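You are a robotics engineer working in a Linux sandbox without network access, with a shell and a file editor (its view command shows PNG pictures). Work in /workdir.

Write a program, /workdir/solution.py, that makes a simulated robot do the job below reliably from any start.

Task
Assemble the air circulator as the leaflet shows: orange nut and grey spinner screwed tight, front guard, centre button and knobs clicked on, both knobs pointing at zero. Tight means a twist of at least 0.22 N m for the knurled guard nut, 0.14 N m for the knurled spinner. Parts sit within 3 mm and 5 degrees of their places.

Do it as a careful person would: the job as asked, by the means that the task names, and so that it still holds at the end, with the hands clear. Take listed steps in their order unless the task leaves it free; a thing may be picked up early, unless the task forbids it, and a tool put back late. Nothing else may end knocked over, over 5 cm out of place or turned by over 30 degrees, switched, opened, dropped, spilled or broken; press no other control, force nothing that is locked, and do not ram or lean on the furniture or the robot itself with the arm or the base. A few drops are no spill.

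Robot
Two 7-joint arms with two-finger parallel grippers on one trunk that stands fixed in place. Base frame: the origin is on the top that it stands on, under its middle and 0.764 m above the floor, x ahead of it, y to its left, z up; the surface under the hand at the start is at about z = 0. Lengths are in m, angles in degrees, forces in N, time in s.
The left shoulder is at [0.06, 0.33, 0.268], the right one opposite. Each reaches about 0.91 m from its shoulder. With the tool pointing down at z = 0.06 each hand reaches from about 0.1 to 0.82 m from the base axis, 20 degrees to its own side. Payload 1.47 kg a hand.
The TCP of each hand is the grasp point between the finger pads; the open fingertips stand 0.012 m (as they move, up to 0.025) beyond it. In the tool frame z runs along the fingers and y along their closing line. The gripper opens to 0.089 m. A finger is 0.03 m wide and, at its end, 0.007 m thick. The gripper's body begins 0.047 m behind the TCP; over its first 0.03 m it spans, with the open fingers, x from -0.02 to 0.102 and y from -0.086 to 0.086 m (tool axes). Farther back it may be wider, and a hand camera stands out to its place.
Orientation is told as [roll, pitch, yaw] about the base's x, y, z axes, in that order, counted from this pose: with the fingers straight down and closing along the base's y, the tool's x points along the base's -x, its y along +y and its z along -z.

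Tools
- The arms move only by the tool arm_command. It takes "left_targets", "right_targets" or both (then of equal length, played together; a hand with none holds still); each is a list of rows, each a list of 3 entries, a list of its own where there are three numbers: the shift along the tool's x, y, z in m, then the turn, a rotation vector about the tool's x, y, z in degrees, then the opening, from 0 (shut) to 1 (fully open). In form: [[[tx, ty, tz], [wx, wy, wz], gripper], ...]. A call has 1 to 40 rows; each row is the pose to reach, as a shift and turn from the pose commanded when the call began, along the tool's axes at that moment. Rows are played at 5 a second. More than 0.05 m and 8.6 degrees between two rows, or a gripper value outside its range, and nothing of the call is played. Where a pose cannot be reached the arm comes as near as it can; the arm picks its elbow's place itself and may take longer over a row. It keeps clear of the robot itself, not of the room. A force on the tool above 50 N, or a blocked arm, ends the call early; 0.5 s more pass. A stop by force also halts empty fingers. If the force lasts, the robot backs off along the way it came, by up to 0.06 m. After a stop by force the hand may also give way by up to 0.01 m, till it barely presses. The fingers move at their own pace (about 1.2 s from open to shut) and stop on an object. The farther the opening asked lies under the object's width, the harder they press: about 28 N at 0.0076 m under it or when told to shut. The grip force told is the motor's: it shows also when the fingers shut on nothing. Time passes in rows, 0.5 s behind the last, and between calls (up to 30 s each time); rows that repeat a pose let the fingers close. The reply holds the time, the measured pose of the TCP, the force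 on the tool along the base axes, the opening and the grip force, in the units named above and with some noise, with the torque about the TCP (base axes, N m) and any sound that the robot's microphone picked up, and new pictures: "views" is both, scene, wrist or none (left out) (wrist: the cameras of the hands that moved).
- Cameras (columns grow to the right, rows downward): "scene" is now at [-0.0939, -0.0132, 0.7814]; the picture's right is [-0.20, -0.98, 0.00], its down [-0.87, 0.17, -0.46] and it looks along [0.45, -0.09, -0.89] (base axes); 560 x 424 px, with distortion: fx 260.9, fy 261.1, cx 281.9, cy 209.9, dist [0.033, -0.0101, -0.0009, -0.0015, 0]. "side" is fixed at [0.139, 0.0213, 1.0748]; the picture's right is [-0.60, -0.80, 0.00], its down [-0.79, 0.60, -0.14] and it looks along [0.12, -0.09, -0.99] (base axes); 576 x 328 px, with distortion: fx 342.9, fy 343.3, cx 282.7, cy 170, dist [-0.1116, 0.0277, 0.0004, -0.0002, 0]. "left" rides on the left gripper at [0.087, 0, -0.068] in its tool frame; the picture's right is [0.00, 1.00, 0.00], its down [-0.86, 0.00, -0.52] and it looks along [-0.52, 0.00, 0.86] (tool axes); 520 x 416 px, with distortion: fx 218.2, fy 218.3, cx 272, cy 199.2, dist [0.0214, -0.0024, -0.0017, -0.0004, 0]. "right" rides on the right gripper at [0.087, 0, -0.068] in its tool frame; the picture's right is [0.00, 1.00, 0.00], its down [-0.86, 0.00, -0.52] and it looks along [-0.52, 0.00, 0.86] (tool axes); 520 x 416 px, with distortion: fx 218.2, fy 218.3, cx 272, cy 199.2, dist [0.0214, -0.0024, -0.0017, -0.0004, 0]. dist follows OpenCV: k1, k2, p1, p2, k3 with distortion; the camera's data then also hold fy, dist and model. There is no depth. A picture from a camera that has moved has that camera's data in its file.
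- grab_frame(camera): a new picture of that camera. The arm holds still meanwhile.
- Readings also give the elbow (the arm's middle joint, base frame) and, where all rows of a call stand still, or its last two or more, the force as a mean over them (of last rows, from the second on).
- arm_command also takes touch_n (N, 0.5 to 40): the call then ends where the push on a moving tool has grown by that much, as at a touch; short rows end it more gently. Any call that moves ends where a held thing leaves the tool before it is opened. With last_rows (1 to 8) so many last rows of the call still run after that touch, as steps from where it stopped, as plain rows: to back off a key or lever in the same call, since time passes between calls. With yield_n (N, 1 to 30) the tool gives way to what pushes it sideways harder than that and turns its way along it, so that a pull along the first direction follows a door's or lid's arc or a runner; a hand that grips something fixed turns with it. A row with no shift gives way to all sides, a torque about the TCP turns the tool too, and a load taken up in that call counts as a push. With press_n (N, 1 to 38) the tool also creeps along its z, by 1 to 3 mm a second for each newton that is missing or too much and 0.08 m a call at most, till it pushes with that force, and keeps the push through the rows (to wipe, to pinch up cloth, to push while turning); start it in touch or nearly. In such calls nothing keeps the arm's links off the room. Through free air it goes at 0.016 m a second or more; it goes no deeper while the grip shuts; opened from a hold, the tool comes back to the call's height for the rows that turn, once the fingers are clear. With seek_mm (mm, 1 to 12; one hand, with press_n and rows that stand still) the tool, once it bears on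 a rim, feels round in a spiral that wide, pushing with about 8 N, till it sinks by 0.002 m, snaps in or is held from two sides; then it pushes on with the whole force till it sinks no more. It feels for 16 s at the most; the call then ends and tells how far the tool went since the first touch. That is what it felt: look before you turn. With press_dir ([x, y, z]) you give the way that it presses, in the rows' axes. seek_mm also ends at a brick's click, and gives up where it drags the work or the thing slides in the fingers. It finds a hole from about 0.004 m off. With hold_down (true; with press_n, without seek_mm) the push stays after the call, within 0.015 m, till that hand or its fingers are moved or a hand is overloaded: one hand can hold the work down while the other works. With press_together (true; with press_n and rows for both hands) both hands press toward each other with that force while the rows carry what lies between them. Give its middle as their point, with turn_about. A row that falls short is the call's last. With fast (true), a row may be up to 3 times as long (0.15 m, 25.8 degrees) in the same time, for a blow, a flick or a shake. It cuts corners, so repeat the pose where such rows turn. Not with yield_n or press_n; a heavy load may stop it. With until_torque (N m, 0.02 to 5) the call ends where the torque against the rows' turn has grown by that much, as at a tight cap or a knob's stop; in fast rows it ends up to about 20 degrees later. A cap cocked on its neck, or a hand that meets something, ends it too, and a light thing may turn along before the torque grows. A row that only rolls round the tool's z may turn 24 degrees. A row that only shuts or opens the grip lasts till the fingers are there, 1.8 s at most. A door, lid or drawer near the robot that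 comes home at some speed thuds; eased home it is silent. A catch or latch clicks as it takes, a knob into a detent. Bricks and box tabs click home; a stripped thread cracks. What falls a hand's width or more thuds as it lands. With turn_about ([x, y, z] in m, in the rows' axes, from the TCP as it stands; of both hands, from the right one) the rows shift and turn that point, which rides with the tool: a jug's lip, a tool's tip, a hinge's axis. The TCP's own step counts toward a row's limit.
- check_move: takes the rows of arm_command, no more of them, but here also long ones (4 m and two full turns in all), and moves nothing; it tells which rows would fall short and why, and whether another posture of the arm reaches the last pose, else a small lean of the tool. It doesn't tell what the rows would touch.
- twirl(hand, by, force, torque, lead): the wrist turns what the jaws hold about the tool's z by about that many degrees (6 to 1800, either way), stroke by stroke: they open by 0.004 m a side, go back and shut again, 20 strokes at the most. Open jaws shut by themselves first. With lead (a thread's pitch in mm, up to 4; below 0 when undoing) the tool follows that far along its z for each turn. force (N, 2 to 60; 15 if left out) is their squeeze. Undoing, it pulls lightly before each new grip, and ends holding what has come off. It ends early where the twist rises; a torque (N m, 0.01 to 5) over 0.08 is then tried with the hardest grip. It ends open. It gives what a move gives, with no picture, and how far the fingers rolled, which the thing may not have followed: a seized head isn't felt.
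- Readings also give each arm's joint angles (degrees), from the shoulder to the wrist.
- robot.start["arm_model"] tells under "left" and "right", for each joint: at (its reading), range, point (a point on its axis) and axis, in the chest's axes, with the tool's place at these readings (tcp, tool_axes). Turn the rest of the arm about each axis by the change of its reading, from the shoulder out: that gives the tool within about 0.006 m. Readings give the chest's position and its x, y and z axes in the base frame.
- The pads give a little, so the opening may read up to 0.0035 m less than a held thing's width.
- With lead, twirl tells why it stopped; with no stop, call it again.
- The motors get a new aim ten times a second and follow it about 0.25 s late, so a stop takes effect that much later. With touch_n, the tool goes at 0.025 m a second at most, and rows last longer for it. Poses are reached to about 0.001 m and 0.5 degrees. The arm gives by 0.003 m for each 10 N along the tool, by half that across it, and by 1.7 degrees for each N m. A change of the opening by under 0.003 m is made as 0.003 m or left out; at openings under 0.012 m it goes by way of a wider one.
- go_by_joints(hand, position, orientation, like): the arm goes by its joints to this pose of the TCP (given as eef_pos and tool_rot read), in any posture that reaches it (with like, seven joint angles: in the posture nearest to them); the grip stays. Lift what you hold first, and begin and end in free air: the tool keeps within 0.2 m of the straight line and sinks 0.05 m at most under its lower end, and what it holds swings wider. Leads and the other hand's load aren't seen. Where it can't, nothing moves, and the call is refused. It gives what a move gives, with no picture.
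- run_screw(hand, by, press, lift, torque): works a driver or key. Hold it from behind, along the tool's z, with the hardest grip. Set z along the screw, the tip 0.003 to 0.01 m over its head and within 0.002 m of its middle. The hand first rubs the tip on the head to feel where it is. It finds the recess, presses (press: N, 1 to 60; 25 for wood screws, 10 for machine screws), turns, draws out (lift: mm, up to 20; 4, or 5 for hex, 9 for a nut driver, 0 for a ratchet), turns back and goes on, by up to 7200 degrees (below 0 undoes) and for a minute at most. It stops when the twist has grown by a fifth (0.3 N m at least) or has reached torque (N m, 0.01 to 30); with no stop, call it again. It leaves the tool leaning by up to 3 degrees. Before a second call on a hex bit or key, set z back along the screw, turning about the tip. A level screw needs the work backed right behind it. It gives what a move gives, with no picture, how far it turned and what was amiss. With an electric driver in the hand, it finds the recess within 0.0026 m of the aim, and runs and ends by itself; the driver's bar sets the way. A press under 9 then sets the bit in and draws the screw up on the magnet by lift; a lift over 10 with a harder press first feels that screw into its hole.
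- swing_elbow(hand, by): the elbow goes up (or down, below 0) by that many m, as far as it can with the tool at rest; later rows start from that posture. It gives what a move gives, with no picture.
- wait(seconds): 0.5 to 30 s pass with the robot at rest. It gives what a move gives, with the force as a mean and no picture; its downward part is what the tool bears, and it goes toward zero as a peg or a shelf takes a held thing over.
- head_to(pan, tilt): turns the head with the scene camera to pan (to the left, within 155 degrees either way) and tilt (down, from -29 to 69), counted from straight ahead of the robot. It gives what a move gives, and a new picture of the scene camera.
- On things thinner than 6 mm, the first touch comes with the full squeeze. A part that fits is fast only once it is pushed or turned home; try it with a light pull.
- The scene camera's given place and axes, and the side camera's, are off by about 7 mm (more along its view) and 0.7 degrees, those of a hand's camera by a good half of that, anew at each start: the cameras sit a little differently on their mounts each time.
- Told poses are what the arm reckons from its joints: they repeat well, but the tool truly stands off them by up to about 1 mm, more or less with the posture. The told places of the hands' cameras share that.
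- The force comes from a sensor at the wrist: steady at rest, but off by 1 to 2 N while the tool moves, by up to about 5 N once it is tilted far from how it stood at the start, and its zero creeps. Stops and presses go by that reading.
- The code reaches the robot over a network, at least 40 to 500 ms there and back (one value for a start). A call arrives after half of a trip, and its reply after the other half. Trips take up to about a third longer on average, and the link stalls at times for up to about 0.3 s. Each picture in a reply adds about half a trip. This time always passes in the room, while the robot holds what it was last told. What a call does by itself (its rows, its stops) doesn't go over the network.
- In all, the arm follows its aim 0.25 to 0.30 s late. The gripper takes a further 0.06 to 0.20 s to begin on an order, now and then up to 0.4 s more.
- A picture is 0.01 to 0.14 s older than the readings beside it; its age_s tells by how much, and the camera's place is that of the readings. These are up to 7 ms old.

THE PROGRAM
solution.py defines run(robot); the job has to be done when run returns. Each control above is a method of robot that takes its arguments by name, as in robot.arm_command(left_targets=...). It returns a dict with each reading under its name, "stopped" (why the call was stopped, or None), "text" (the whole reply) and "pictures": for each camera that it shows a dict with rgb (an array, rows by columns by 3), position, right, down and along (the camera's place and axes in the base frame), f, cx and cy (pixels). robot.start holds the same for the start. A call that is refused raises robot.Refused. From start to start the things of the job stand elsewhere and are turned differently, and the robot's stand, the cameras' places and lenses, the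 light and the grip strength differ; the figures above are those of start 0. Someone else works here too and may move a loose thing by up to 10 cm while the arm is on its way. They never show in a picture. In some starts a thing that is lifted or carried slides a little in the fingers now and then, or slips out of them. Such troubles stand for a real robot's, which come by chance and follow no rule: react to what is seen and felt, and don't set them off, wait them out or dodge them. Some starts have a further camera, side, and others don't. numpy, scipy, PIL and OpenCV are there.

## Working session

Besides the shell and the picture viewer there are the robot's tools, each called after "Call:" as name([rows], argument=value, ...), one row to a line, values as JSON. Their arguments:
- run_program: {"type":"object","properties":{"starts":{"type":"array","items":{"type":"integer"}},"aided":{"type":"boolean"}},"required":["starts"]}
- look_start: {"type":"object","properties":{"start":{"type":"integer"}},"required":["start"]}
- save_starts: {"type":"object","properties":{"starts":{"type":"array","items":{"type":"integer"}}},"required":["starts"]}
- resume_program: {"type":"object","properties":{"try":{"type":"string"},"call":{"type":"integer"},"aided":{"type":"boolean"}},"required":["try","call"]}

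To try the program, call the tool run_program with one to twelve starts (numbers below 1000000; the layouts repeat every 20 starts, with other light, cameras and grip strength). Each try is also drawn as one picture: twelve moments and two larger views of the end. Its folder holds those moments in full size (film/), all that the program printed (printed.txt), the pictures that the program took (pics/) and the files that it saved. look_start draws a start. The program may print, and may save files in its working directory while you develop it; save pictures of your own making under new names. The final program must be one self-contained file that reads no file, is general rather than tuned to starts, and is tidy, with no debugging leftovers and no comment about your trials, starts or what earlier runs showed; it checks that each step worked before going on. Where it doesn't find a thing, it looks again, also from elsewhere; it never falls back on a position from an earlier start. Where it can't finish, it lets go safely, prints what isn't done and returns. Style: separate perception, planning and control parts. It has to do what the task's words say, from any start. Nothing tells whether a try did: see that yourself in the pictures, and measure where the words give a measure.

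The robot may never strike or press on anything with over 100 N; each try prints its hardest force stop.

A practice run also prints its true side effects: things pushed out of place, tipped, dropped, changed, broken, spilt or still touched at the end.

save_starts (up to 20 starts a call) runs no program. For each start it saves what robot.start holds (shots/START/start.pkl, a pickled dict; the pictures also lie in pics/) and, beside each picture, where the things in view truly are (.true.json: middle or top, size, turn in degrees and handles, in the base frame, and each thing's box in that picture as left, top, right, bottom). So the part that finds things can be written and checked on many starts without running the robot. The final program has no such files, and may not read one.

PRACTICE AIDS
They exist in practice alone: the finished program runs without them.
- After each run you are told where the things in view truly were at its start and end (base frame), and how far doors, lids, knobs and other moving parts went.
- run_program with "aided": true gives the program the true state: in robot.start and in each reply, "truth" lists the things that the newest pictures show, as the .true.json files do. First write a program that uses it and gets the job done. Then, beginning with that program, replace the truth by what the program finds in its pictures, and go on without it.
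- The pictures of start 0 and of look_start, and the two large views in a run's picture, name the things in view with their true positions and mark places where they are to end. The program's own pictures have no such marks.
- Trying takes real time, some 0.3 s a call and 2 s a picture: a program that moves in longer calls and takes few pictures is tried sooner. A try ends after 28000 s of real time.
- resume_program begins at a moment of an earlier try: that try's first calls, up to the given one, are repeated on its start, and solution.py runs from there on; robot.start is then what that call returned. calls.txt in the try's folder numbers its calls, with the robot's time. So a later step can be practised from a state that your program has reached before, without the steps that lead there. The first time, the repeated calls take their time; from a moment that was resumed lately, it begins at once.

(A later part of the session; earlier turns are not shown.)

```bash
cd /workdir && ls -la . src dev && wc -l src/* && cat src/10_geometry.py src/15_gripper.py src/20_kit.py
```

```text
.:
total 104
drwxr-xr-x 11 agent agent  4096 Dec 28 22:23 .
drwxr-xr-x 22 root  root   4096 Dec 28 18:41 ..
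drwxr-xr-x  2 agent agent  4096 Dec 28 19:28 __pycache__
-rw-r--r--  1 agent agent  4634 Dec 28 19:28 ctl0.py
drwxr-xr-x 11 agent agent  4096 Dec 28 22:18 data
-rw-r--r--  1 agent agent  2922 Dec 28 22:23 data_cal.pkl
drwxr-xr-x  2 agent agent  4096 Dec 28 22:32 dev
-rw-r--r--  1 agent agent  1629 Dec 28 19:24 e1.py
-rw-r--r--  1 agent agent   892 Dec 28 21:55 e2.py
-rw-r--r--  1 agent agent  2388 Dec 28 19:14 geo.py
-rw-r--r--  1 agent agent  1441 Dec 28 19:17 kin.py
-rw-r--r--  1 agent agent  2010 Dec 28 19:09 lib0.py
-rw-r--r--  1 agent agent  1186 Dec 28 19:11 mont.py
drwxr-xr-x  2 agent agent  4096 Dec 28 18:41 pics
drwxr-xr-x 37 agent agent  4096 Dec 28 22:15 runs
drwxr-xr-x 22 agent agent  4096 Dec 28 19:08 shots
-rw-r--r--  1 agent agent 10617 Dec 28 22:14 solution.py
drwxr-xr-x  2 agent agent  4096 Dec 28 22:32 src
drwxr-xr-x  3 agent agent  4096 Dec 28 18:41 start0
-rw-r--r--  1 agent agent   964 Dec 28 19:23 t1.py
-rw-r--r--  1 agent agent    69 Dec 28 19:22 tl.sh
-rw-r--r--  1 agent agent   650 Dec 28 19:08 truth.py
drwxr-xr-x  2 agent agent  4096 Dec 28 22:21 v

dev:
total 48
drwxr-xr-x  2 agent agent 4096 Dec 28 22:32 .
drwxr-xr-x 11 agent agent 4096 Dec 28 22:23 ..
-rw-r--r--  1 agent agent 2143 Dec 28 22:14 collect.py
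-rw-r--r--  1 agent agent 1500 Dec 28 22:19 crop.py
-rw-r--r--  1 agent agent 3356 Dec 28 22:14 ctl1.py
-rw-r--r--  1 agent agent 3860 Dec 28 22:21 dims.py
-rw-r--r--  1 agent agent 2017 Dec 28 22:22 dims2.py
-rw-r--r--  1 agent agent 2976 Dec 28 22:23 dims3.py
-rw-r--r--  1 agent agent 1862 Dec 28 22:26 lib.py
-rw-r--r--  1 agent agent  660 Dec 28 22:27 t_false.py
-rw-r--r--  1 agent agent 2077 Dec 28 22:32 t_plan.py
-rw-r--r--  1 agent agent 1304 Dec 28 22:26 t_search.py

src:
total 60
drwxr-xr-x  2 agent agent 4096 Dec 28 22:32 .
drwxr-xr-x 11 agent agent 4096 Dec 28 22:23 ..
-rw-r--r--  1 agent agent 1909 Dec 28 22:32 10_geometry.py
-rw-r--r--  1 agent agent 1488 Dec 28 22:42 15_gripper.py
-rw-r--r--  1 agent agent 5936 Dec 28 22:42 20_kit.py
-rw-r--r--  1 agent agent 3897 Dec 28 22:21 30_view.py
-rw-r--r--  1 agent agent 5184 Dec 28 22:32 31_search.py
-rw-r--r--  1 agent agent 5129 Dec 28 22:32 32_fit.py
-rw-r--r--  1 agent agent 3451 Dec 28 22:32 40_kinematics.py
-rw-r--r--  1 agent agent 3842 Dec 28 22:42 42_scene.py
-rw-r--r--  1 agent agent 7905 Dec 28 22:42 44_planner.py
   66 src/10_geometry.py
   36 src/15_gripper.py
  115 src/20_kit.py
   79 src/30_view.py
  117 src/31_search.py
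   95 src/32_fit.py
   67 src/40_kinematics.py
   92 src/42_scene.py
  155 src/44_planner.py
  822 total
"""Assembles the air circulator: knobs, rear guard, nut, rotor, spinner, front guard, button.

The file has five parts: the kit's dimensions, perception, planning, control and the job itself.
Lengths are in metres, angles in degrees, forces in newtons; places are in the robot's base frame.
"""
from dataclasses import dataclass, replace
from functools import cached_property

import cv2
import numpy as np
from scipy import ndimage
from scipy.optimize import least_squares
from scipy.spatial.transform import Rotation

UP = np.array([0.0, 0.0, 1.0])
FINGERS_DOWN = np.diag([-1.0, 1.0, -1.0])   # the tool's axes at roll = pitch = yaw = 0


def wrap(angle):
    return (angle + 180.0) % 360.0 - 180.0


def unit(angle):
    """The level unit vector with this bearing."""
    return np.array([np.cos(np.radians(angle)), np.sin(np.radians(angle)), 0.0])


def bearing(vector):
    return float(np.degrees(np.arctan2(vector[1], vector[0])))


def level_distance(a, b):
    return float(np.hypot(a[0] - b[0], a[1] - b[1]))


def at_height(point, z):
    return np.array([point[0], point[1], z], float)


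def about_z(angle):
    return Rotation.from_euler("z", angle, degrees=True).as_matrix()


@dataclass(frozen=True)
class Pose:
    """A tool pose with a level closing line.

    heading is the bearing of the camera's side of the tool; lean tips the wrist toward that side.
    """
    position: np.ndarray
    heading: float
    lean: float = 0.0

    @cached_property
    def axes(self):
        tipped = Rotation.from_euler("y", -self.lean, degrees=True).as_matrix()
        return about_z(self.heading + 180.0) @ FINGERS_DOWN @ tipped

    def shifted(self, shift):
        return replace(self, position=self.position + shift)

    def at(self, z):
        return replace(self, position=at_height(self.position, z))

    def backed(self, distance):
        return self.shifted(-distance * self.axes[:, 2])


# The gripper, in the tool frame.

FULL_OPENING = 0.089


def fingertip(opening):
    """How far the fingertips stand beyond the TCP; they swing on an arc as they shut."""
    return 0.055 * np.sqrt(1.0 - ((opening / 2 - 0.009) / 0.055) ** 2) - 0.030


def gripper_blocks(opening):
    """Blocks that enclose the gripper, each as two end faces (z, x from, x to, y from, y to)."""
    inner, tip = opening / 2, fingertip(opening)
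    blocks = [((-0.047, -0.022, 0.022, -0.046, 0.046), (-0.075, -0.038, 0.038, -0.050, 0.050)),
              ((-0.075, -0.038, 0.038, -0.050, 0.050), (-0.170, -0.042, 0.042, -0.050, 0.050)),
              ((-0.047, 0.030, 0.102, -0.015, 0.015), (-0.090, 0.030, 0.102, -0.020, 0.020))]
    for side in (-1, 1):
        faces = [(z, -half, half, side * inner, side * (inner + thick)) for z, half, thick in
                 ((tip, 0.015, 0.007), (tip - 0.030, 0.016, 0.013), (tip - 0.050, 0.017, 0.040),
                  (-0.060, 0.017, 0.042))]
        blocks += zip(faces, faces[1:])
    return blocks


def block_points(block, spacing=1.0):
    """Points on the skin of a block."""
    def steps(start, end):
        return np.linspace(start, end, int(abs(np.subtract(end, start)).max() / spacing) + 2)

    points = []
    for layer, (z, x0, x1, y0, y1) in enumerate(steps(*block)):
        points += [(x, y, z) for x in steps(x0, x1) for y in steps(y0, y1)
                   if layer == 0 or x in (x0, x1) or y in (y0, y1)]
    return np.array(points)


# ---------------------------------------------------------------------------------------------
# The kit. Each part's frame has its origin at the middle of its foot; the stand's lies under the
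# shaft, with x pointing from the knobs to the motor, which is the way to the dials' zero.
# ---------------------------------------------------------------------------------------------

@dataclass(frozen=True)
class Outline:
    """A convex edge of a part; the channel is higher inside it (sense 1) or outside (sense -1)."""
    points: np.ndarray
    channel: str
    contrast: float
    sense: float = 1.0
    hole: bool = False

    def shifted(self, shift):
        return replace(self, points=self.points + shift)


@dataclass(frozen=True)
class Band:
    """A ring round a part's axis, and the shares of a colour there that count as none and as all."""
    colour: str
    z: float
    radii: tuple
    shares: tuple = (0.3, 1.0)


@dataclass(frozen=True, eq=False)
class Part:
    name: str
    body: tuple              # cylinders (radius, bottom, top, perhaps a bore) that enclose it
    bands: tuple
    outlines: tuple
    width: float = 0.0       # between the fingers
    opening: float = 0.0     # of the fingers as they come down
    tips: float = 0.0        # height of the fingertips over the foot in the grip
    rim_grip: float = 0.0    # from the axis to the grip, if it is taken by its wall
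    meets: float = 0.0       # height of its foot over the stand's where the two can first touch,
    rests: float = 0.0       # where it rests when put on loosely,
    seat: float = 0.0        # and where it is home
    click_top: float = 0.0   # for a push fit: height of the face to push on
    lead: float = 0.0        # for a thread: its pitch in mm
    twist: float = 0.0       # and the torque to tighten it with, in N m

    @property
    def radius(self):
        return max(cylinder[0] for cylinder in self.body)

    @property
    def height(self):
        return max(cylinder[2] for cylinder in self.body)


def rings(*profile):
    return np.array([r * unit(angle) + z * UP for r, z in profile for angle in range(0, 360, 5)])


def plate(back, front, side, corner, heights):
    centres = [(front - corner, side - corner), (back + corner, side - corner),
               (back + corner, corner - side), (front - corner, corner - side)]
    return np.array([at_height(centre, z) + corner * unit(90 * quarter + angle) for z in heights
                     for quarter, centre in enumerate(centres) for angle in range(0, 91, 10)])


BOARD_TOP = 0.009
STAND_BACK, STAND_FRONT, STAND_SIDE, STAND_DECK = -0.1312, 0.055, 0.064, 0.028
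PINS = (np.array([-0.1071, 0.0311, 0.0]), np.array([-0.1071, -0.0311, 0.0]))

STAND = Part(
    "stand", ((0.042, 0.0, 0.090), (0.0165, 0.090, 0.108), (0.005, 0.108, 0.146)),
    (Band("white", 0.107, (0.006, 0.014), (0.2, 0.9)), Band("teal", 0.09, (0.026, 0.036), (0.4, 1.0))),
    (Outline(plate(STAND_BACK, STAND_FRONT, STAND_SIDE, 0.023, (0.0238, 0.0128)), "cool", 0.08),
     Outline(rings((0.016, 0.1063), (0.0163, 0.090)), "red", 0.08)))
KNOB = Part(
    "knob", ((0.0135, 0.0, 0.017),),
    (Band("white", 0.016, (0.0, 0.011)), Band("wood", 0.012, (0.020, 0.026))),
    (Outline(rings((0.0135, 0.0151), (0.012, 0.017)), "pale", 0.15),),
    width=0.0265, opening=0.050, tips=0.0025, meets=0.036, rests=0.0297, seat=0.0285, click_top=0.017)
REAR_GUARD = Part(
    "rear guard", ((0.060, 0.0, 0.003), (0.0835, 0.003, 0.046, 0.066)),
    (Band("white", 0.003, (0.020, 0.031)), Band("wood", 0.0, (0.0, 0.012), (0.1, 0.8)),
     Band("white", 0.046, (0.078, 0.084), (0.1, 0.8)), Band("wood", 0.01, (0.040, 0.070), (0.05, 0.4))),
    (Outline(rings((0.0175, 0.003)), "pale", 0.15, -1, True), Outline(rings((0.0337, 0.003)), "pale", 0.15),
     Outline(rings((0.0828, 0.046)), "pale", 0.15)),
    width=0.0053, opening=0.030, tips=0.035, rim_grip=0.081, meets=0.146, rests=0.090, seat=0.090)
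NUT = Part(
    "guard nut", ((0.026, 0.0, 0.012),),
    (Band("orange", 0.012, (0.018, 0.025), (0.2, 1.0)), Band("orange", 0.012, (0.0, 0.010), (0.8, 0.0)),
     Band("orange", 0.012, (0.034, 0.040), (0.6, 0.0))),
    (Outline(rings((0.026, 0.012)), "warm", 0.04), Outline(rings((0.0168, 0.012)), "warm", 0.04, -1, True)),
    width=0.052, opening=0.072, tips=0.002, meets=0.146, rests=0.100, seat=0.093, lead=1.2, twist=0.29)
ROTOR = Part(
    "rotor", ((0.067, 0.0, 0.019), (0.020, 0.0, 0.026)),
    (Band("blue", 0.026, (0.007, 0.019), (0.2, 1.0)), Band("blue", 0.015, (0.030, 0.055), (0.2, 0.7)),
     Band("blue", 0.015, (0.070, 0.082), (0.4, 0.0))),
    (Outline(rings((0.004, 0.026)), "pale", 0.15, -1, True), Outline(rings((0.0197, 0.026)), "pale", 0.08)),
    width=0.040, opening=0.060, tips=0.020, meets=0.146, rests=0.109, seat=0.109)
SPINNER = Part(
    "spinner", ((0.015, 0.0, 0.020),),
    (Band("dark", 0.015, (0.0, 0.011)), Band("wood", 0.010, (0.022, 0.028))),
    (Outline(rings((0.015, 0.001), (0.0151, 0.012), (0.011, 0.0172), (0.005, 0.0195)), "red", 0.04, -1),),
    width=0.0297, opening=0.055, tips=0.0055, meets=0.146, rests=0.140, seat=0.135, lead=1.0, twist=0.19)
FRONT_GUARD = Part(
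    "front guard", ((0.0885, 0.0, 0.037), (0.024, 0.0, 0.048), (0.005, 0.0, 0.058)),
    (Band("white", 0.048, (0.0, 0.021)), Band("teal", 0.008, (0.080, 0.088), (0.05, 0.7)),
     Band("wood", 0.03, (0.045, 0.070), (0.05, 0.35))),
    (Outline(rings((0.0239, 0.0475)), "pale", 0.1), Outline(rings((0.0877, 0.001), (0.0877, 0.011)), "warm", 0.04, -1)),
    width=0.048, opening=0.064, tips=0.038, meets=0.137, rests=0.130, seat=0.129, click_top=0.058)
BUTTON = Part(
    "centre button", ((0.019, 0.0, 0.015),),
    (Band("orange", 0.011, (0.0, 0.015)), Band("orange", 0.011, (0.026, 0.032), (0.5, 0.0))),
    (Outline(rings((0.0191, 0.0098), (0.011, 0.0135)), "warm", 0.04),),
    width=0.0375, opening=0.060, tips=0.0025, meets=0.187, rests=0.1795, seat=0.178, click_top=0.015)
```

```bash
cd /workdir && cat src/30_view.py src/31_search.py src/32_fit.py
```

```text
# ---------------------------------------------------------------------------------------------
# Perception
# ---------------------------------------------------------------------------------------------

def ramp(values, low, high):
    return np.clip((values - low) / (high - low), 0.0, 1.0)


class View:
    """A picture with its camera; colours are taken relative to the wood of the kit's board."""

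    def __init__(self, picture, mount=np.zeros(6), wood=None):
        self.picture = picture
        self.rgb = picture["rgb"].astype(np.float32) + 1.0
        self.told_axes = Rotation.from_matrix(
            np.array([picture["right"], picture["down"], picture["along"]]).T).as_matrix()
        self.remount(mount)
        self.wood = self.wood_colour(wood)
        self.clear = np.ones(self.rgb.shape[:2], np.float32)
        self.maps = {}

    def remount(self, mount):
        """Corrects the told place of the camera by a shift and a turn along its own axes."""
        self.origin = np.array(self.picture["position"]) + self.told_axes @ mount[:3]
        self.axes = self.told_axes @ Rotation.from_rotvec(mount[3:]).as_matrix()

    def wood_colour(self, known):
        pixels = cv2.blur(self.rgb, (3, 3))[::3, ::3].reshape(-1, 3)
        tint = np.log(pixels[:, [0, 2]] / pixels[:, [1]])
        woody = (np.abs(tint - (0.22, -0.45)) < (0.2, 0.22)).all(1) & (pixels[:, 1] > 40)
        if woody.mean() < 0.02:
            return np.array([130.0, 105.0, 70.0], np.float32) if known is None else known
        for _ in range(2):
            woody = (np.abs(tint - np.median(tint[woody], 0)) < 0.07).all(1) & (pixels[:, 1] > 40)
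        return np.median(pixels[woody], 0)

    def hide(self, points):
        """Marks what lies behind the convex body with these corners as unseen."""
        corners = cv2.convexHull(self.project(points).round().astype(np.int32))
        cv2.fillConvexPoly(self.clear, corners, 0.0)
        cv2.polylines(self.clear, [corners], True, 0.0, 7)

    def project(self, points):
        local = (points - self.origin) @ self.axes
        depth = np.maximum(local[..., 2], 1e-3)
        x, y = np.clip(local[..., 0] / depth, -2, 2), np.clip(local[..., 1] / depth, -2, 2)
        k1, k2, p1, p2, k3 = self.picture["dist"]
        r2 = x * x + y * y
        scale = 1 + r2 * (k1 + r2 * (k2 + r2 * k3))
        column = x * scale + 2 * p1 * x * y + p2 * (r2 + 2 * x * x)
        row = y * scale + p1 * (r2 + 2 * y * y) + 2 * p2 * x * y
        return np.stack([self.picture["f"] * column + self.picture["cx"],
                         self.picture["fy"] * row + self.picture["cy"]], -1)

    def pixel_size(self, point):
        return float((point - self.origin) @ self.axes[:, 2]) / self.picture["f"]

    def map(self, name):
        """A colour class (0 to 1), or a contrast that is linear in the colours."""
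        if not self.maps:
            red, green, blue = np.moveaxis(cv2.GaussianBlur(self.rgb, (0, 0), 0.6) / self.wood, 2, 0)
            u, v, light = np.log(red / green) + 0.22, np.log(blue / green) - 0.33, np.log(green)
            grey = ramp(np.hypot(u, v), 0.24, 0.14)
            self.maps = {
                "wood": ramp(np.hypot(u - 0.22, v + 0.33), 0.24, 0.14),
                "teal": ramp(u, -0.15, -0.3) * ramp(v, 0.3, 0.18),
                "blue": ramp(v, 0.12, 0.25) * ramp(u, 0.1, 0.0),
                "orange": ramp(u + 0.3 * v, 0.2, 0.3) * ramp(v, -0.03, -0.12),
                "white": grey * ramp(light, -0.05, 0.2),
                "dark": grey * ramp(light, 0.15, -0.1),
                "red": red, "light": green, "pale": blue, "cool": blue - red, "warm": red - green,
                "grey": blue / (red + 0.15),
            }
        return self.maps[name]

    def sample(self, image, pixels, outside=0.0):
        return ndimage.map_coordinates(image, [pixels[..., 1], pixels[..., 0]], order=1, cval=outside)


@dataclass(frozen=True)
class Place:
    """Where a thing is: the middle of its foot, its bearing, and its tilt toward that bearing."""
    position: np.ndarray
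    yaw: float = 0.0
    tilt: float = 0.0
    quality: float = 0.0    # how well it was seen, 0 to 1

    @cached_property
    def axes(self):
        return Rotation.from_euler("yz", [self.tilt, self.yaw], degrees=True).as_matrix()

    def to_base(self, points):
        return self.position + points @ self.axes.T

    def to_local(self, points):
        return (points - self.position) @ self.axes

    def moved(self, change):
        """Shifted along its own axes, then turned and tilted."""
        return Place(self.to_base(change[:3]), self.yaw + change[3], self.tilt + change[4])


@dataclass(frozen=True)
class Area:
    """A level rectangle."""
    place: Place
    half: np.ndarray

    def grown(self, margin):
        return replace(self, half=self.half + margin)

    def grid(self, cell):
        x, y = (np.arange(-half, half + cell / 2, cell) for half in self.half)
        return self.place.to_base(np.stack(np.meshgrid(x, y, [0.0], indexing="ij"), -1)[:, :, 0])

    def inset(self, points):
        """How far inside the border the points lie."""
        return np.min(self.half - np.abs(self.place.to_local(points)[..., :2]), -1)


def around(point, half):
    return Area(Place(np.asarray(point, float)), np.array([half, half]))


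def find_board(views):
    """The kit's board, as the largest patch of its wood on the table; its x points away from the robot."""
    cell = 0.004
    grid = Area(Place(np.array([0.42, 0.0, BOARD_TOP])), np.array([0.40, 0.85])).grid(cell)
    wood = np.max([view.sample(view.map("wood") * view.clear, view.project(grid)) for view in views], 0)
    patches, count = ndimage.label(ndimage.binary_opening(wood > 0.5, iterations=2))
    if count == 0:
        return None
    largest = patches == np.argmax(np.bincount(patches[patches > 0]))
    middle, size, yaw = cv2.minAreaRect(grid[largest][:, :2].astype(np.float32))
    if size[0] > size[1]:
        size, yaw = size[::-1], yaw + 90.0
    if min(size) < 0.2:
        return None
    return Area(Place(at_height(middle, BOARD_TOP), wrap(2 * yaw) / 2), np.array(size) / 2)


def likeness(view, bands, grid, cell):
    """How well the colours round each point of the grid match a part standing there (0 to 1)."""
    score = np.ones(grid.shape[:2])
    for band in bands:
        pixels = view.project(grid + band.z * UP)
        ticks = np.arange(-int(band.radii[1] / cell) - 1, int(band.radii[1] / cell) + 2) * cell
        radius = np.hypot(*np.meshgrid(ticks, ticks))
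        ring = ramp(band.radii[1] - radius, -cell / 2, cell / 2) * ramp(radius - band.radii[0], -cell, 0.0)
        ring = (ring / ring.sum()).astype(np.float32)
        seen, colour = (cv2.filter2D(view.sample(image, pixels), -1, ring, borderType=cv2.BORDER_CONSTANT)
                        for image in (view.clear, view.map(band.colour) * view.clear))
        score *= ramp(colour / np.maximum(seen, 0.1), *band.shares) * ramp(seen, 0.3, 0.7)
    return score ** (1.0 / len(bands))


def search(views, part, area, count=1, least=0.5):
    """The best places, at most count, for this part in an area."""
    cell = 0.002
    grid = area.grown(max(band.radii[1] for band in part.bands)).grid(cell)
    score = np.max([likeness(view, part.bands, grid, cell) for view in views], 0) * (area.inset(grid) >= 0)
    places = []
    while len(places) < count and score.max() >= least:
        peak = np.unravel_index(score.argmax(), score.shape)
        near = np.linalg.norm(grid - grid[peak], axis=2) < 1.8 * part.radius
        top = near & (score > 0.97 * score[peak])
        places.append(Place(grid[top].mean(0), quality=float(score[peak])))
        score[near] = 0.0
    return places


def stand_bearing(views, position):
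    """The stand's yaw: the one that lays its foot on teal."""
    deck = np.array([(x, y, STAND_DECK) for x in np.linspace(STAND_BACK + 0.008, -0.05, 8)
                     for y in np.linspace(0.008 - STAND_SIDE, STAND_SIDE - 0.008, 10)])
    yaws = np.arange(-180.0, 180.0, 1.5)
    points = np.array([Place(position, yaw).to_base(deck) for yaw in yaws])
    score = sum(view.sample(view.map("teal"), view.project(points)).mean(1) for view in views)
    return float(yaws[ndimage.gaussian_filter1d(score, 3.0, mode="wrap").argmax()])


def pointer_bearing(view, position):
    """The bearing of the dark line on a knob's top, or None where none shows."""
    angles = np.arange(0.0, 360.0, 2.0)
    rays = np.array([unit(angle) for angle in angles])
    top = position + KNOB.height * UP
    points = top + np.linspace(0.004, 0.0095, 10)[:, None, None] * rays
    light = view.sample(view.map("light"), view.project(points))
    darkness = ndimage.gaussian_filter1d(1.0 - light / np.median(light), 2.0, axis=1, mode="wrap")
    if darkness.mean(0).max() < 0.15:
        return None
    near = np.abs(wrap(angles - angles[darkness.mean(0).argmax()])) < 30.0
    weights = np.clip(darkness - 0.3 * darkness.max(1, keepdims=True), 0.0, None) * near
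    return bearing(np.einsum("ra,rak->k", weights, points - top))


def contour(view, outline, place, count=60):
    """Points of the thing that lie on this outline in the picture, and their outward normals."""
    pixels = view.project(place.to_base(outline.points))
    hull = cv2.convexHull(pixels.astype(np.float32), returnPoints=False)[:, 0]
    loop = np.append(hull, hull[0])
    run = np.append(0.0, np.cumsum(np.linalg.norm(np.diff(pixels[loop], axis=0), axis=1)))
    count = int(np.clip(run[-1] / 2.5, 12, 2 * count))
    stops = np.linspace(0.0, run[-1], count, endpoint=False)
    points = np.stack([np.interp(stops, run, axis) for axis in outline.points[loop].T], 1)
    pixels = view.project(place.to_base(points))
    along = np.roll(pixels, -1, 0) - np.roll(pixels, 1, 0)
    normals = along[:, ::-1] * (1, -1) / np.maximum(np.linalg.norm(along, axis=1, keepdims=True), 1e-9)
    return points, pixels, normals * np.sign(np.sum(normals * (pixels - pixels.mean(0))))


def trace(view, outline, place, reach):
    """Finds the edge near each point of an outline: the points, pixels, normals and the count looked at."""
    points, pixels, normals = contour(view, outline, place)
    offsets = np.arange(-reach - 2.0, reach + 2.01, 0.25)
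    lines = pixels[:, None] + offsets[:, None] * normals[:, None]
    seen = view.sample(view.clear, lines).min(1) > 0.99
    profiles = outline.sense * view.sample(view.map(outline.channel), lines)
    fall = -4.0 * ndimage.gaussian_filter1d(profiles, 2.0, axis=1, order=1, mode="nearest")
    peaks = (fall > np.roll(fall, 1, 1)) & (fall >= np.roll(fall, -1, 1)) & (np.abs(offsets) <= reach)
    merit = np.where(peaks, fall, 0.0) * (1.0 - 0.5 * (offsets / reach) ** 2).clip(0.0)
    best = merit.argmax(1).clip(1, len(offsets) - 2)
    before, peak, after = (fall[np.arange(len(best)), best + k] for k in (-1, 0, 1))
    shift = offsets[best] + 0.125 * (before - after) / np.minimum(before - 2 * peak + after, -1e-9)
    found = seen & (merit.max(1) > 0.0) & (peak > outline.contrast)
    return points[found], (pixels + shift[:, None] * normals)[found], normals[found], int(seen.sum())


def misses(view, place, edges):
    points, pixels, normals, _ = edges
    return np.sum(normals * (view.project(place.to_base(points)) - pixels), 1)


def pull_in(view, outlines, place, radius):
    """Shifts a place, by up to radius, to where the outlines lie best on edges of the picture."""
    step = max(view.pixel_size(place.position), radius / 20)
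    ticks = np.arange(-radius, radius + step / 2, step)
    shifts = np.stack(np.meshgrid(ticks, ticks, [0.0]), -1).reshape(-1, 3)
    score = np.zeros(len(shifts))
    for outline in outlines:
        points, _, normals = contour(view, outline, place, 24)
        pixels = view.project(place.to_base(points) + shifts[:, None])
        image = view.map(outline.channel)
        fall = outline.sense * (view.sample(image, pixels - 1.2 * normals) - view.sample(image, pixels + 1.2 * normals))
        score += np.mean(np.tanh(fall / (6 * outline.contrast)) * view.sample(view.clear, pixels), 1)
    return replace(place, position=place.position + shifts[score.argmax()])


def fit(views, outlines, place, level=0.02, height=3e-4, yaw=1e-3, tilt=1e-3, mount=None):
    """Refines a place to the edges in these views; level to tilt say how far it may be off.

    With a mount, the camera's place on the hand is refined too, and that array is changed.
    """
    free = np.hstack([level * np.ones(2), height, yaw, tilt, [] if mount is None else [0.004] * 3 + [0.007] * 3])
    state = np.zeros(len(free))

    def apply(state):
        if mount is not None:
            mount[:] = state[5:] * free[5:]
            for view in views:
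                view.remount(mount)
        return place.moved(state[:5] * free[:5])

    def errors(state):
        moved = apply(state)
        return np.concatenate([misses(view, moved, edges) for view, edges in traced] + [0.5 * state])

    if mount is not None:
        state[5:] = mount / free[5:]
    for reach in (3.0, 2.0, 1.5) if mount is None else (9.0, 6.0, 3.0, 2.0, 1.5):
        moved = apply(state)
        traced = [(view, trace(view, outline, moved, reach)) for view in views for outline in outlines]
        state = least_squares(errors, state, loss="cauchy", f_scale=0.3 * reach, max_nfev=12).x
    hits = np.sum(np.abs(errors(state)[:-len(state)]) < 0.8)
    looked = sum(edges[3] for _, edges in traced)
    return replace(apply(state), quality=float(hits / max(looked, 20)))


def recognise(view, part, area, count=1):
    """Places in an area where both the colours and the outlines of this part show."""
    found = []
    for guess in search([view], part, area, count + 2):
        if part is STAND:
            guess = replace(guess, yaw=stand_bearing([view], guess.position))
        place = fit([view], part.outlines, pull_in(view, part.outlines, guess, 0.008),
                    height=0.002, yaw=3.0 if part is STAND else 1e-3)
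        if place.quality > 0.5 and guess.quality > 0.65:
            found.append(replace(place, quality=place.quality * guess.quality))
    return sorted(found, key=lambda place: -place.quality)[:count]
```

```bash
cd /workdir && cat src/40_kinematics.py src/42_scene.py src/44_planner.py
```

```text
# ---------------------------------------------------------------------------------------------
# Planning
# ---------------------------------------------------------------------------------------------

class Arm:
    """One arm's kinematics, in the posture with the elbow above the line to the tool."""

    FREE = [0, 1, 3, 4, 5, 6]
    MARGIN = np.array([10.0, 6.0, 10.0, 6.0, 25.0, 10.0, 25.0])

    def __init__(self, start, side):
        model = start["arm_model"][side]
        chest, origin = np.array(start["chest axes"]).T, np.array(start["chest position"])
        self.side = side
        self.reading = np.array(model["at"])
        self.limits = np.array(model["range"])
        self.points = np.array(model["point"]) @ chest.T + origin
        self.hinges = np.array(model["axis"]) @ chest.T
        self.hinges /= np.linalg.norm(self.hinges, axis=1, keepdims=True)
        self.tcp = chest @ model["tcp"] + origin
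        self.tool = chest @ np.array(model["tool_axes"]).T
        self.base = at_height(self.points[0], 0.0)

    def azimuth(self, point):
        return bearing(point - self.base)

    def radius(self, point):
        return level_distance(point, self.base)

    def roll(self, pose):
        """The tool's heading, counted from the direction in which the arm reaches out."""
        return wrap(pose.heading - self.azimuth(pose.position))

    def forward(self, joints):
        count = len(joints)
        turn, shift = np.tile(np.eye(3), (count, 1, 1)), np.zeros((count, 3))
        points, hinges = [], []
        for index, (point, hinge) in enumerate(zip(self.points, self.hinges)):
            points.append(turn @ point + shift)
            hinges.append(turn @ hinge)
            angles = np.radians(joints[:, index] - self.reading[index])
            step = Rotation.from_rotvec(angles[:, None] * hinge).as_matrix()
            shift = shift + np.einsum("nij,nj->ni", turn, point - step @ point)
            turn = turn @ step
        return turn @ self.tcp + shift, turn @ self.tool, np.stack(points, 1), np.stack(hinges, 1)

    def solve(self, poses):
        """Joint angles for each pose, and whether they reach it well inside the joints' ranges."""
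        positions = np.array([pose.position for pose in poses])
        axes = np.array([pose.axes for pose in poses])
        joints = np.tile([0.0, 0.0, 0.0, 110.0, 0.0, 70.0, 0.0], (len(poses), 1))
        joints[:, 0] = [np.sign(self.hinges[0, 2]) * self.azimuth(p) for p in positions]
        wrist_sense = np.sign(self.forward(joints[:1])[3][0, 6, 2])
        joints[:, 6] = [wrist_sense * self.roll(pose) for pose in poses]
        for _ in range(25):
            tcp, tool, points, hinges = self.forward(joints)
            turn = Rotation.from_matrix(axes @ tool.transpose(0, 2, 1)).as_rotvec()
            error = np.hstack([positions - tcp, 0.3 * turn])
            rates = np.concatenate([np.cross(hinges, tcp[:, None] - points), 0.3 * hinges], 2)
            rates = rates[:, self.FREE]
            normal = rates @ rates.transpose(0, 2, 1) + 1e-4 * np.eye(6)
            step = np.degrees(np.linalg.solve(normal, rates @ error[:, :, None]))[:, :, 0]
            joints[:, self.FREE] += step / np.maximum(1.0, np.abs(step).max(1, keepdims=True) / 20.0)
        inside = (joints > self.limits[:, 0] + self.MARGIN) & (joints < self.limits[:, 1] - self.MARGIN)
        return joints, inside.all(1) & (np.linalg.norm(error, axis=1) < 5e-4)


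@dataclass(frozen=True)
class Solid:
    """An upright obstacle: a rectangle widened by a radius, between two heights; it may be a tube."""
    area: Area
    radius: float
    bottom: float
    top: float
    bore: float = -1.0

    def level_gap(self, points):
        outside = np.maximum(np.abs(self.area.place.to_local(points)[..., :2]) - self.area.half, 0.0)
        return np.sqrt(outside[..., 0] ** 2 + outside[..., 1] ** 2) - self.radius

    def distance(self, points):
        gap = self.level_gap(points)
        level = np.maximum(np.maximum(gap, self.bore - self.radius - gap), 0.0)
        upright = np.maximum(np.maximum(points[..., 2] - self.top, self.bottom - points[..., 2]), 0.0)
        return np.sqrt(level ** 2 + upright ** 2)


def cylinders(part, foot):
    return [Solid(around(foot, 0.0), radius, foot[2] + bottom, foot[2] + top, *bore)
            for radius, bottom, top, *bore in part.body]


def block(place, xs, ys, top):
    middle = Place(place.to_base(np.array([np.mean(xs), np.mean(ys), 0.0])), place.yaw)
    return Solid(Area(middle, np.abs([xs[1] - xs[0], ys[1] - ys[0]]) / 2), 0.0, -1.0, place.position[2] + top)


@dataclass(eq=False)
class Item:
    """One piece of the kit: where it goes in the stand's frame, and where it lies until then."""
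    part: Part
    socket: np.ndarray
    place: Place = None
    mounted: bool = False


class Scene:
    """What is known of the workplace."""

    def __init__(self):
        self.board = None
        self.stand = None
        self.items = [Item(KNOB, pin) for pin in PINS] + [
            Item(part, np.zeros(3)) for part in (REAR_GUARD, NUT, ROTOR, SPINNER, FRONT_GUARD, BUTTON)]

    def loose(self):
        return [item for item in self.items if not item.mounted]

    def target(self, item, height):
        return self.stand.to_base(item.socket + height * UP)

    def solids(self, without=None, ahead=False):
        """The obstacles; with ahead, also the parts that will be on the stand before this item's turn."""
        solids = cylinders(STAND, self.stand.position) + [
            block(self.stand, (STAND_BACK, STAND_FRONT), (-STAND_SIDE, STAND_SIDE), STAND_DECK),
            block(self.stand, (-0.022, 0.022), (-0.058, 0.058), 0.080)]
        for item in self.items:
            if item is without:
                ahead = False
                continue
            if item.mounted or ahead:
                solids += cylinders(item.part, self.target(item, item.part.seat))
            if not item.mounted and item.place is not None:
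                solids += cylinders(item.part, item.place.position)
        return solids + self.surroundings()

    def surroundings(self):
        """Room left for what stands round the board: the leaflet behind it, tools at its ends."""
        place, (depth, length) = self.board.place, self.board.half
        behind = [block(place, (depth + gap, 1.0), (-1.5, 1.5), top)
                  for gap, top in ((0.01, 0.07), (0.05, 0.16), (0.10, 0.27))]
        beside = [block(place, (-depth, 1.0), (side * (length + gap), side * 1.5), top)
                  for gap, top in ((0.02, 0.07), (0.15, 0.24)) for side in (-1, 1)]
        return behind + beside

    def stand_outlines(self):
        """The edges that show of the stand and of what is on it, in the stand's frame."""
        plate_edge, boss_edge = STAND.outlines
        beside, stacked = [plate_edge], [boss_edge]
        for item in self.items:
            if item.mounted:
                edges = [edge.shifted(item.socket + item.part.seat * UP) for edge in item.part.outlines if not edge.hole]
                if item.part is KNOB:
                    beside += edges
                else:
                    stacked = [edge for edge in stacked if edge.points[:, 0].max() > item.part.radius] + edges
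        return beside + stacked


@dataclass(frozen=True)
class Grip:
    """How an upright part sits in the hand; foot runs from the TCP to its foot, x along the heading."""
    part: Part
    lean: float
    foot: np.ndarray

    @classmethod
    def nominal(cls, part, lean, side):
        fingers = Pose(np.zeros(3), 0.0, lean).axes @ [0.005 * np.sign(lean), 0.0, fingertip(part.width)]
        height = part.tips + 0.010 * abs(np.sin(np.radians(lean)))
        return cls(part, lean, fingers + [0.0, side * part.rim_grip, -height])

    def pose(self, foot, heading):
        return Pose(foot - about_z(heading) @ self.foot, heading, self.lean)

    def place(self, pose):
        return Place(pose.position + about_z(pose.heading) @ self.foot, pose.heading)

    def points(self):
        """The part's hull, in the tool frame."""
        hull = np.vstack([rings((radius, bottom), (radius, top))[::4] for radius, bottom, top, *_ in self.part.body])
        return (hull + self.foot) @ Pose(np.zeros(3), 0.0, self.lean).axes


@dataclass(frozen=True)
class Plan:
    arm: Arm
    grip: Grip
    pick_heading: float
    put_heading: float
    cost: float


def hand_points(opening, grip=None):
    points = [block_points(block, 0.016) for block in gripper_blocks(opening)]
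    return np.vstack(points + ([] if grip is None else [grip.points()]))


def clearance(poses, points, solids, shifts=np.zeros((1, 1, 3)), enough=0.025):
    """For each pose, and over these shifts of it, the least distance from tool points to solids."""
    cloud = np.array([pose.position + points @ pose.axes.T for pose in poses])[:, None] + shifts[:, :, None]
    cloud = cloud.reshape(len(poses), -1, 3)
    room = np.full(len(poses), enough)
    middle = cloud.mean((0, 1))
    spread = np.linalg.norm((cloud - middle)[..., :2], axis=2).max()
    heights = cloud[..., 2].min(0)
    for solid in solids:
        if solid.level_gap(middle) < spread + enough:
            room = np.minimum(room, solid.distance(cloud[:, heights < solid.top + enough]).min(1, initial=enough))
    return room


class Planner:
    """Chooses the hand, the grip and the headings with which a part is taken and put."""

    HEADINGS = np.arange(0.0, 360.0, 10.0)
    LEANS = (0.0, 7.0, -7.0, 13.0, -13.0, 19.0, -19.0, 26.0, -26.0)
    APPROACH = np.array([0.0, 0.025, 0.06, 0.10])

    def __init__(self, arms, scene):
        self.arms, self.scene = arms, scene

    def reachable(self, arm, poses):
        other = next(other for other in self.arms if other is not arm)
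        cameras = [pose.position + 0.1 * pose.axes[:, 0] for pose in poses]
        apart = [other.radius(pose.position) > 0.25 and other.radius(camera) > 0.19 and arm.radius(camera) > 0.14
                 for pose, camera in zip(poses, cameras)]
        return arm.solve(poses)[1] & apart

    def costs(self, arm, poses, opening, solids, along_tool):
        """What speaks against each pose and the way to it; infinite where it cannot be used."""
        ways = np.array([-pose.axes[:, 2] if along_tool else UP for pose in poses])
        above = [pose.shifted(self.APPROACH[-1] * way) for pose, way in zip(poses, ways)]
        usable = np.flatnonzero(self.reachable(arm, poses + above).reshape(2, -1).all(0))
        costs = np.full(len(poses), np.inf)
        if len(usable):
            points = hand_points(opening)
            lowest = poses[0].position[2] + (points @ poses[0].axes[2]).min()
            room = clearance([poses[k] for k in usable], points, [solid for solid in solids if solid.top > lowest],
                             ways[usable, None] * self.APPROACH[:, None])
            roll = np.array([arm.roll(poses[k]) for k in usable])
            stretch = max(arm.radius(poses[0].position) - 0.5, 0.0)
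            cost = 3.0 * ramp(room, 0.02, 0.0) ** 2 + 0.2 * (roll / 90.0) ** 2 + 8.0 * stretch
            costs[usable] = np.where(room > 0.003, cost, np.inf)
        return costs

    def transfer(self, item, start, goal, turn, solids, goal_solids, leans):
        """The best way to bring a part from start to goal; turn fixes how far it has to turn."""
        part, best = item.part, None
        for lean in leans:
            burden = 0.0 if lean == 0 else 0.6 + abs(lean) / 15.0
            if best is not None and best.cost <= burden:
                break
            for arm in self.arms:
                for side in (1.0, -1.0) if part.rim_grip else (0.0,):
                    grip = Grip.nominal(part, lean, side)
                    put_headings = self.HEADINGS + (turn or 0.0)
                    picks = self.costs(arm, [grip.pose(start, h) for h in self.HEADINGS], part.opening, solids, True)
                    if np.isinf(picks).all():
                        continue
                    puts = self.costs(arm, [grip.pose(goal, h) for h in put_headings],
                                      part.width + 0.016, goal_solids, False)
                    pick, put = (picks.argmin(), puts.argmin()) if turn is None else [(picks + puts).argmin()] * 2
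                    cost = burden + picks[pick] + puts[put]
                    if cost < (np.inf if best is None else best.cost):
                        best = Plan(arm, grip, self.HEADINGS[pick], put_headings[put], cost)
        return best

    def mounting(self, item, place=None):
        """The plan that takes an item from its place to the stand as it will be by its turn, or None."""
        place, part = place or item.place, item.part
        solids = self.scene.solids(item, ahead=True)
        turn = wrap(self.scene.stand.yaw - place.yaw) if part is KNOB else None
        return self.transfer(item, place.position, self.scene.target(item, part.seat), turn, solids, solids,
                             self.LEANS[:1] if part.lead else self.LEANS)

    def free_spots(self, item, near):
        """Spots on the board with room for the part and the fingers, the handiest first."""
        part, scene = item.part, self.scene
        spots = scene.board.grown(-part.radius - 0.02).grid(0.01).reshape(-1, 3)
        room = np.min([solid.level_gap(spots) for solid in scene.solids(item, ahead=True)], 0) - part.radius
        from_bases = np.min([np.linalg.norm((spots - arm.base)[:, :2], axis=1) for arm in self.arms], 0)
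        from_shaft = np.linalg.norm(spots - scene.stand.position, axis=1)
        cost = (np.linalg.norm(spots - at_height(near, BOARD_TOP), axis=1) + 0.4 * ramp(room, 0.04, 0.0)
                + 1.0 * ramp(from_bases, 0.25, 0.19) + 0.5 * ramp(from_shaft, 0.18, 0.12))
        chosen = []
        for index in np.argsort(cost):
            if room[index] > 0.008 and all(level_distance(spots[index], spot) > 0.035 for spot in chosen):
                chosen.append(spots[index])
                if len(chosen) == 5:
                    break
        return chosen

    def relocation(self, item):
        """A plan and a spot to put an awkwardly lying item where it can be mounted from, or None."""
        solids, options = self.scene.solids(item), []
        for spot in self.free_spots(item, item.place.position):
            plan = self.transfer(item, item.place.position, spot, None, solids, solids, self.LEANS)
            if plan is None:
                continue
            onward = self.mounting(item, Place(spot, item.place.yaw + plan.put_heading - plan.pick_heading))
            options.append((10.0 if onward is None else onward.cost, plan, spot))
            if options[-1][0] < 1.2:
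                break
        return min(options, key=lambda option: option[0], default=None)

    def transit_height(self, poses, points, solids):
        """The lowest height of the TCP at which it passes through these poses clear of everything."""
        for z in np.arange(max(poses[0].position[2], poses[-1].position[2]), 0.42, 0.015):
            if clearance([pose.at(z) for pose in poses], points, solids).min() > 0.024:
                return z
        return 0.42
```

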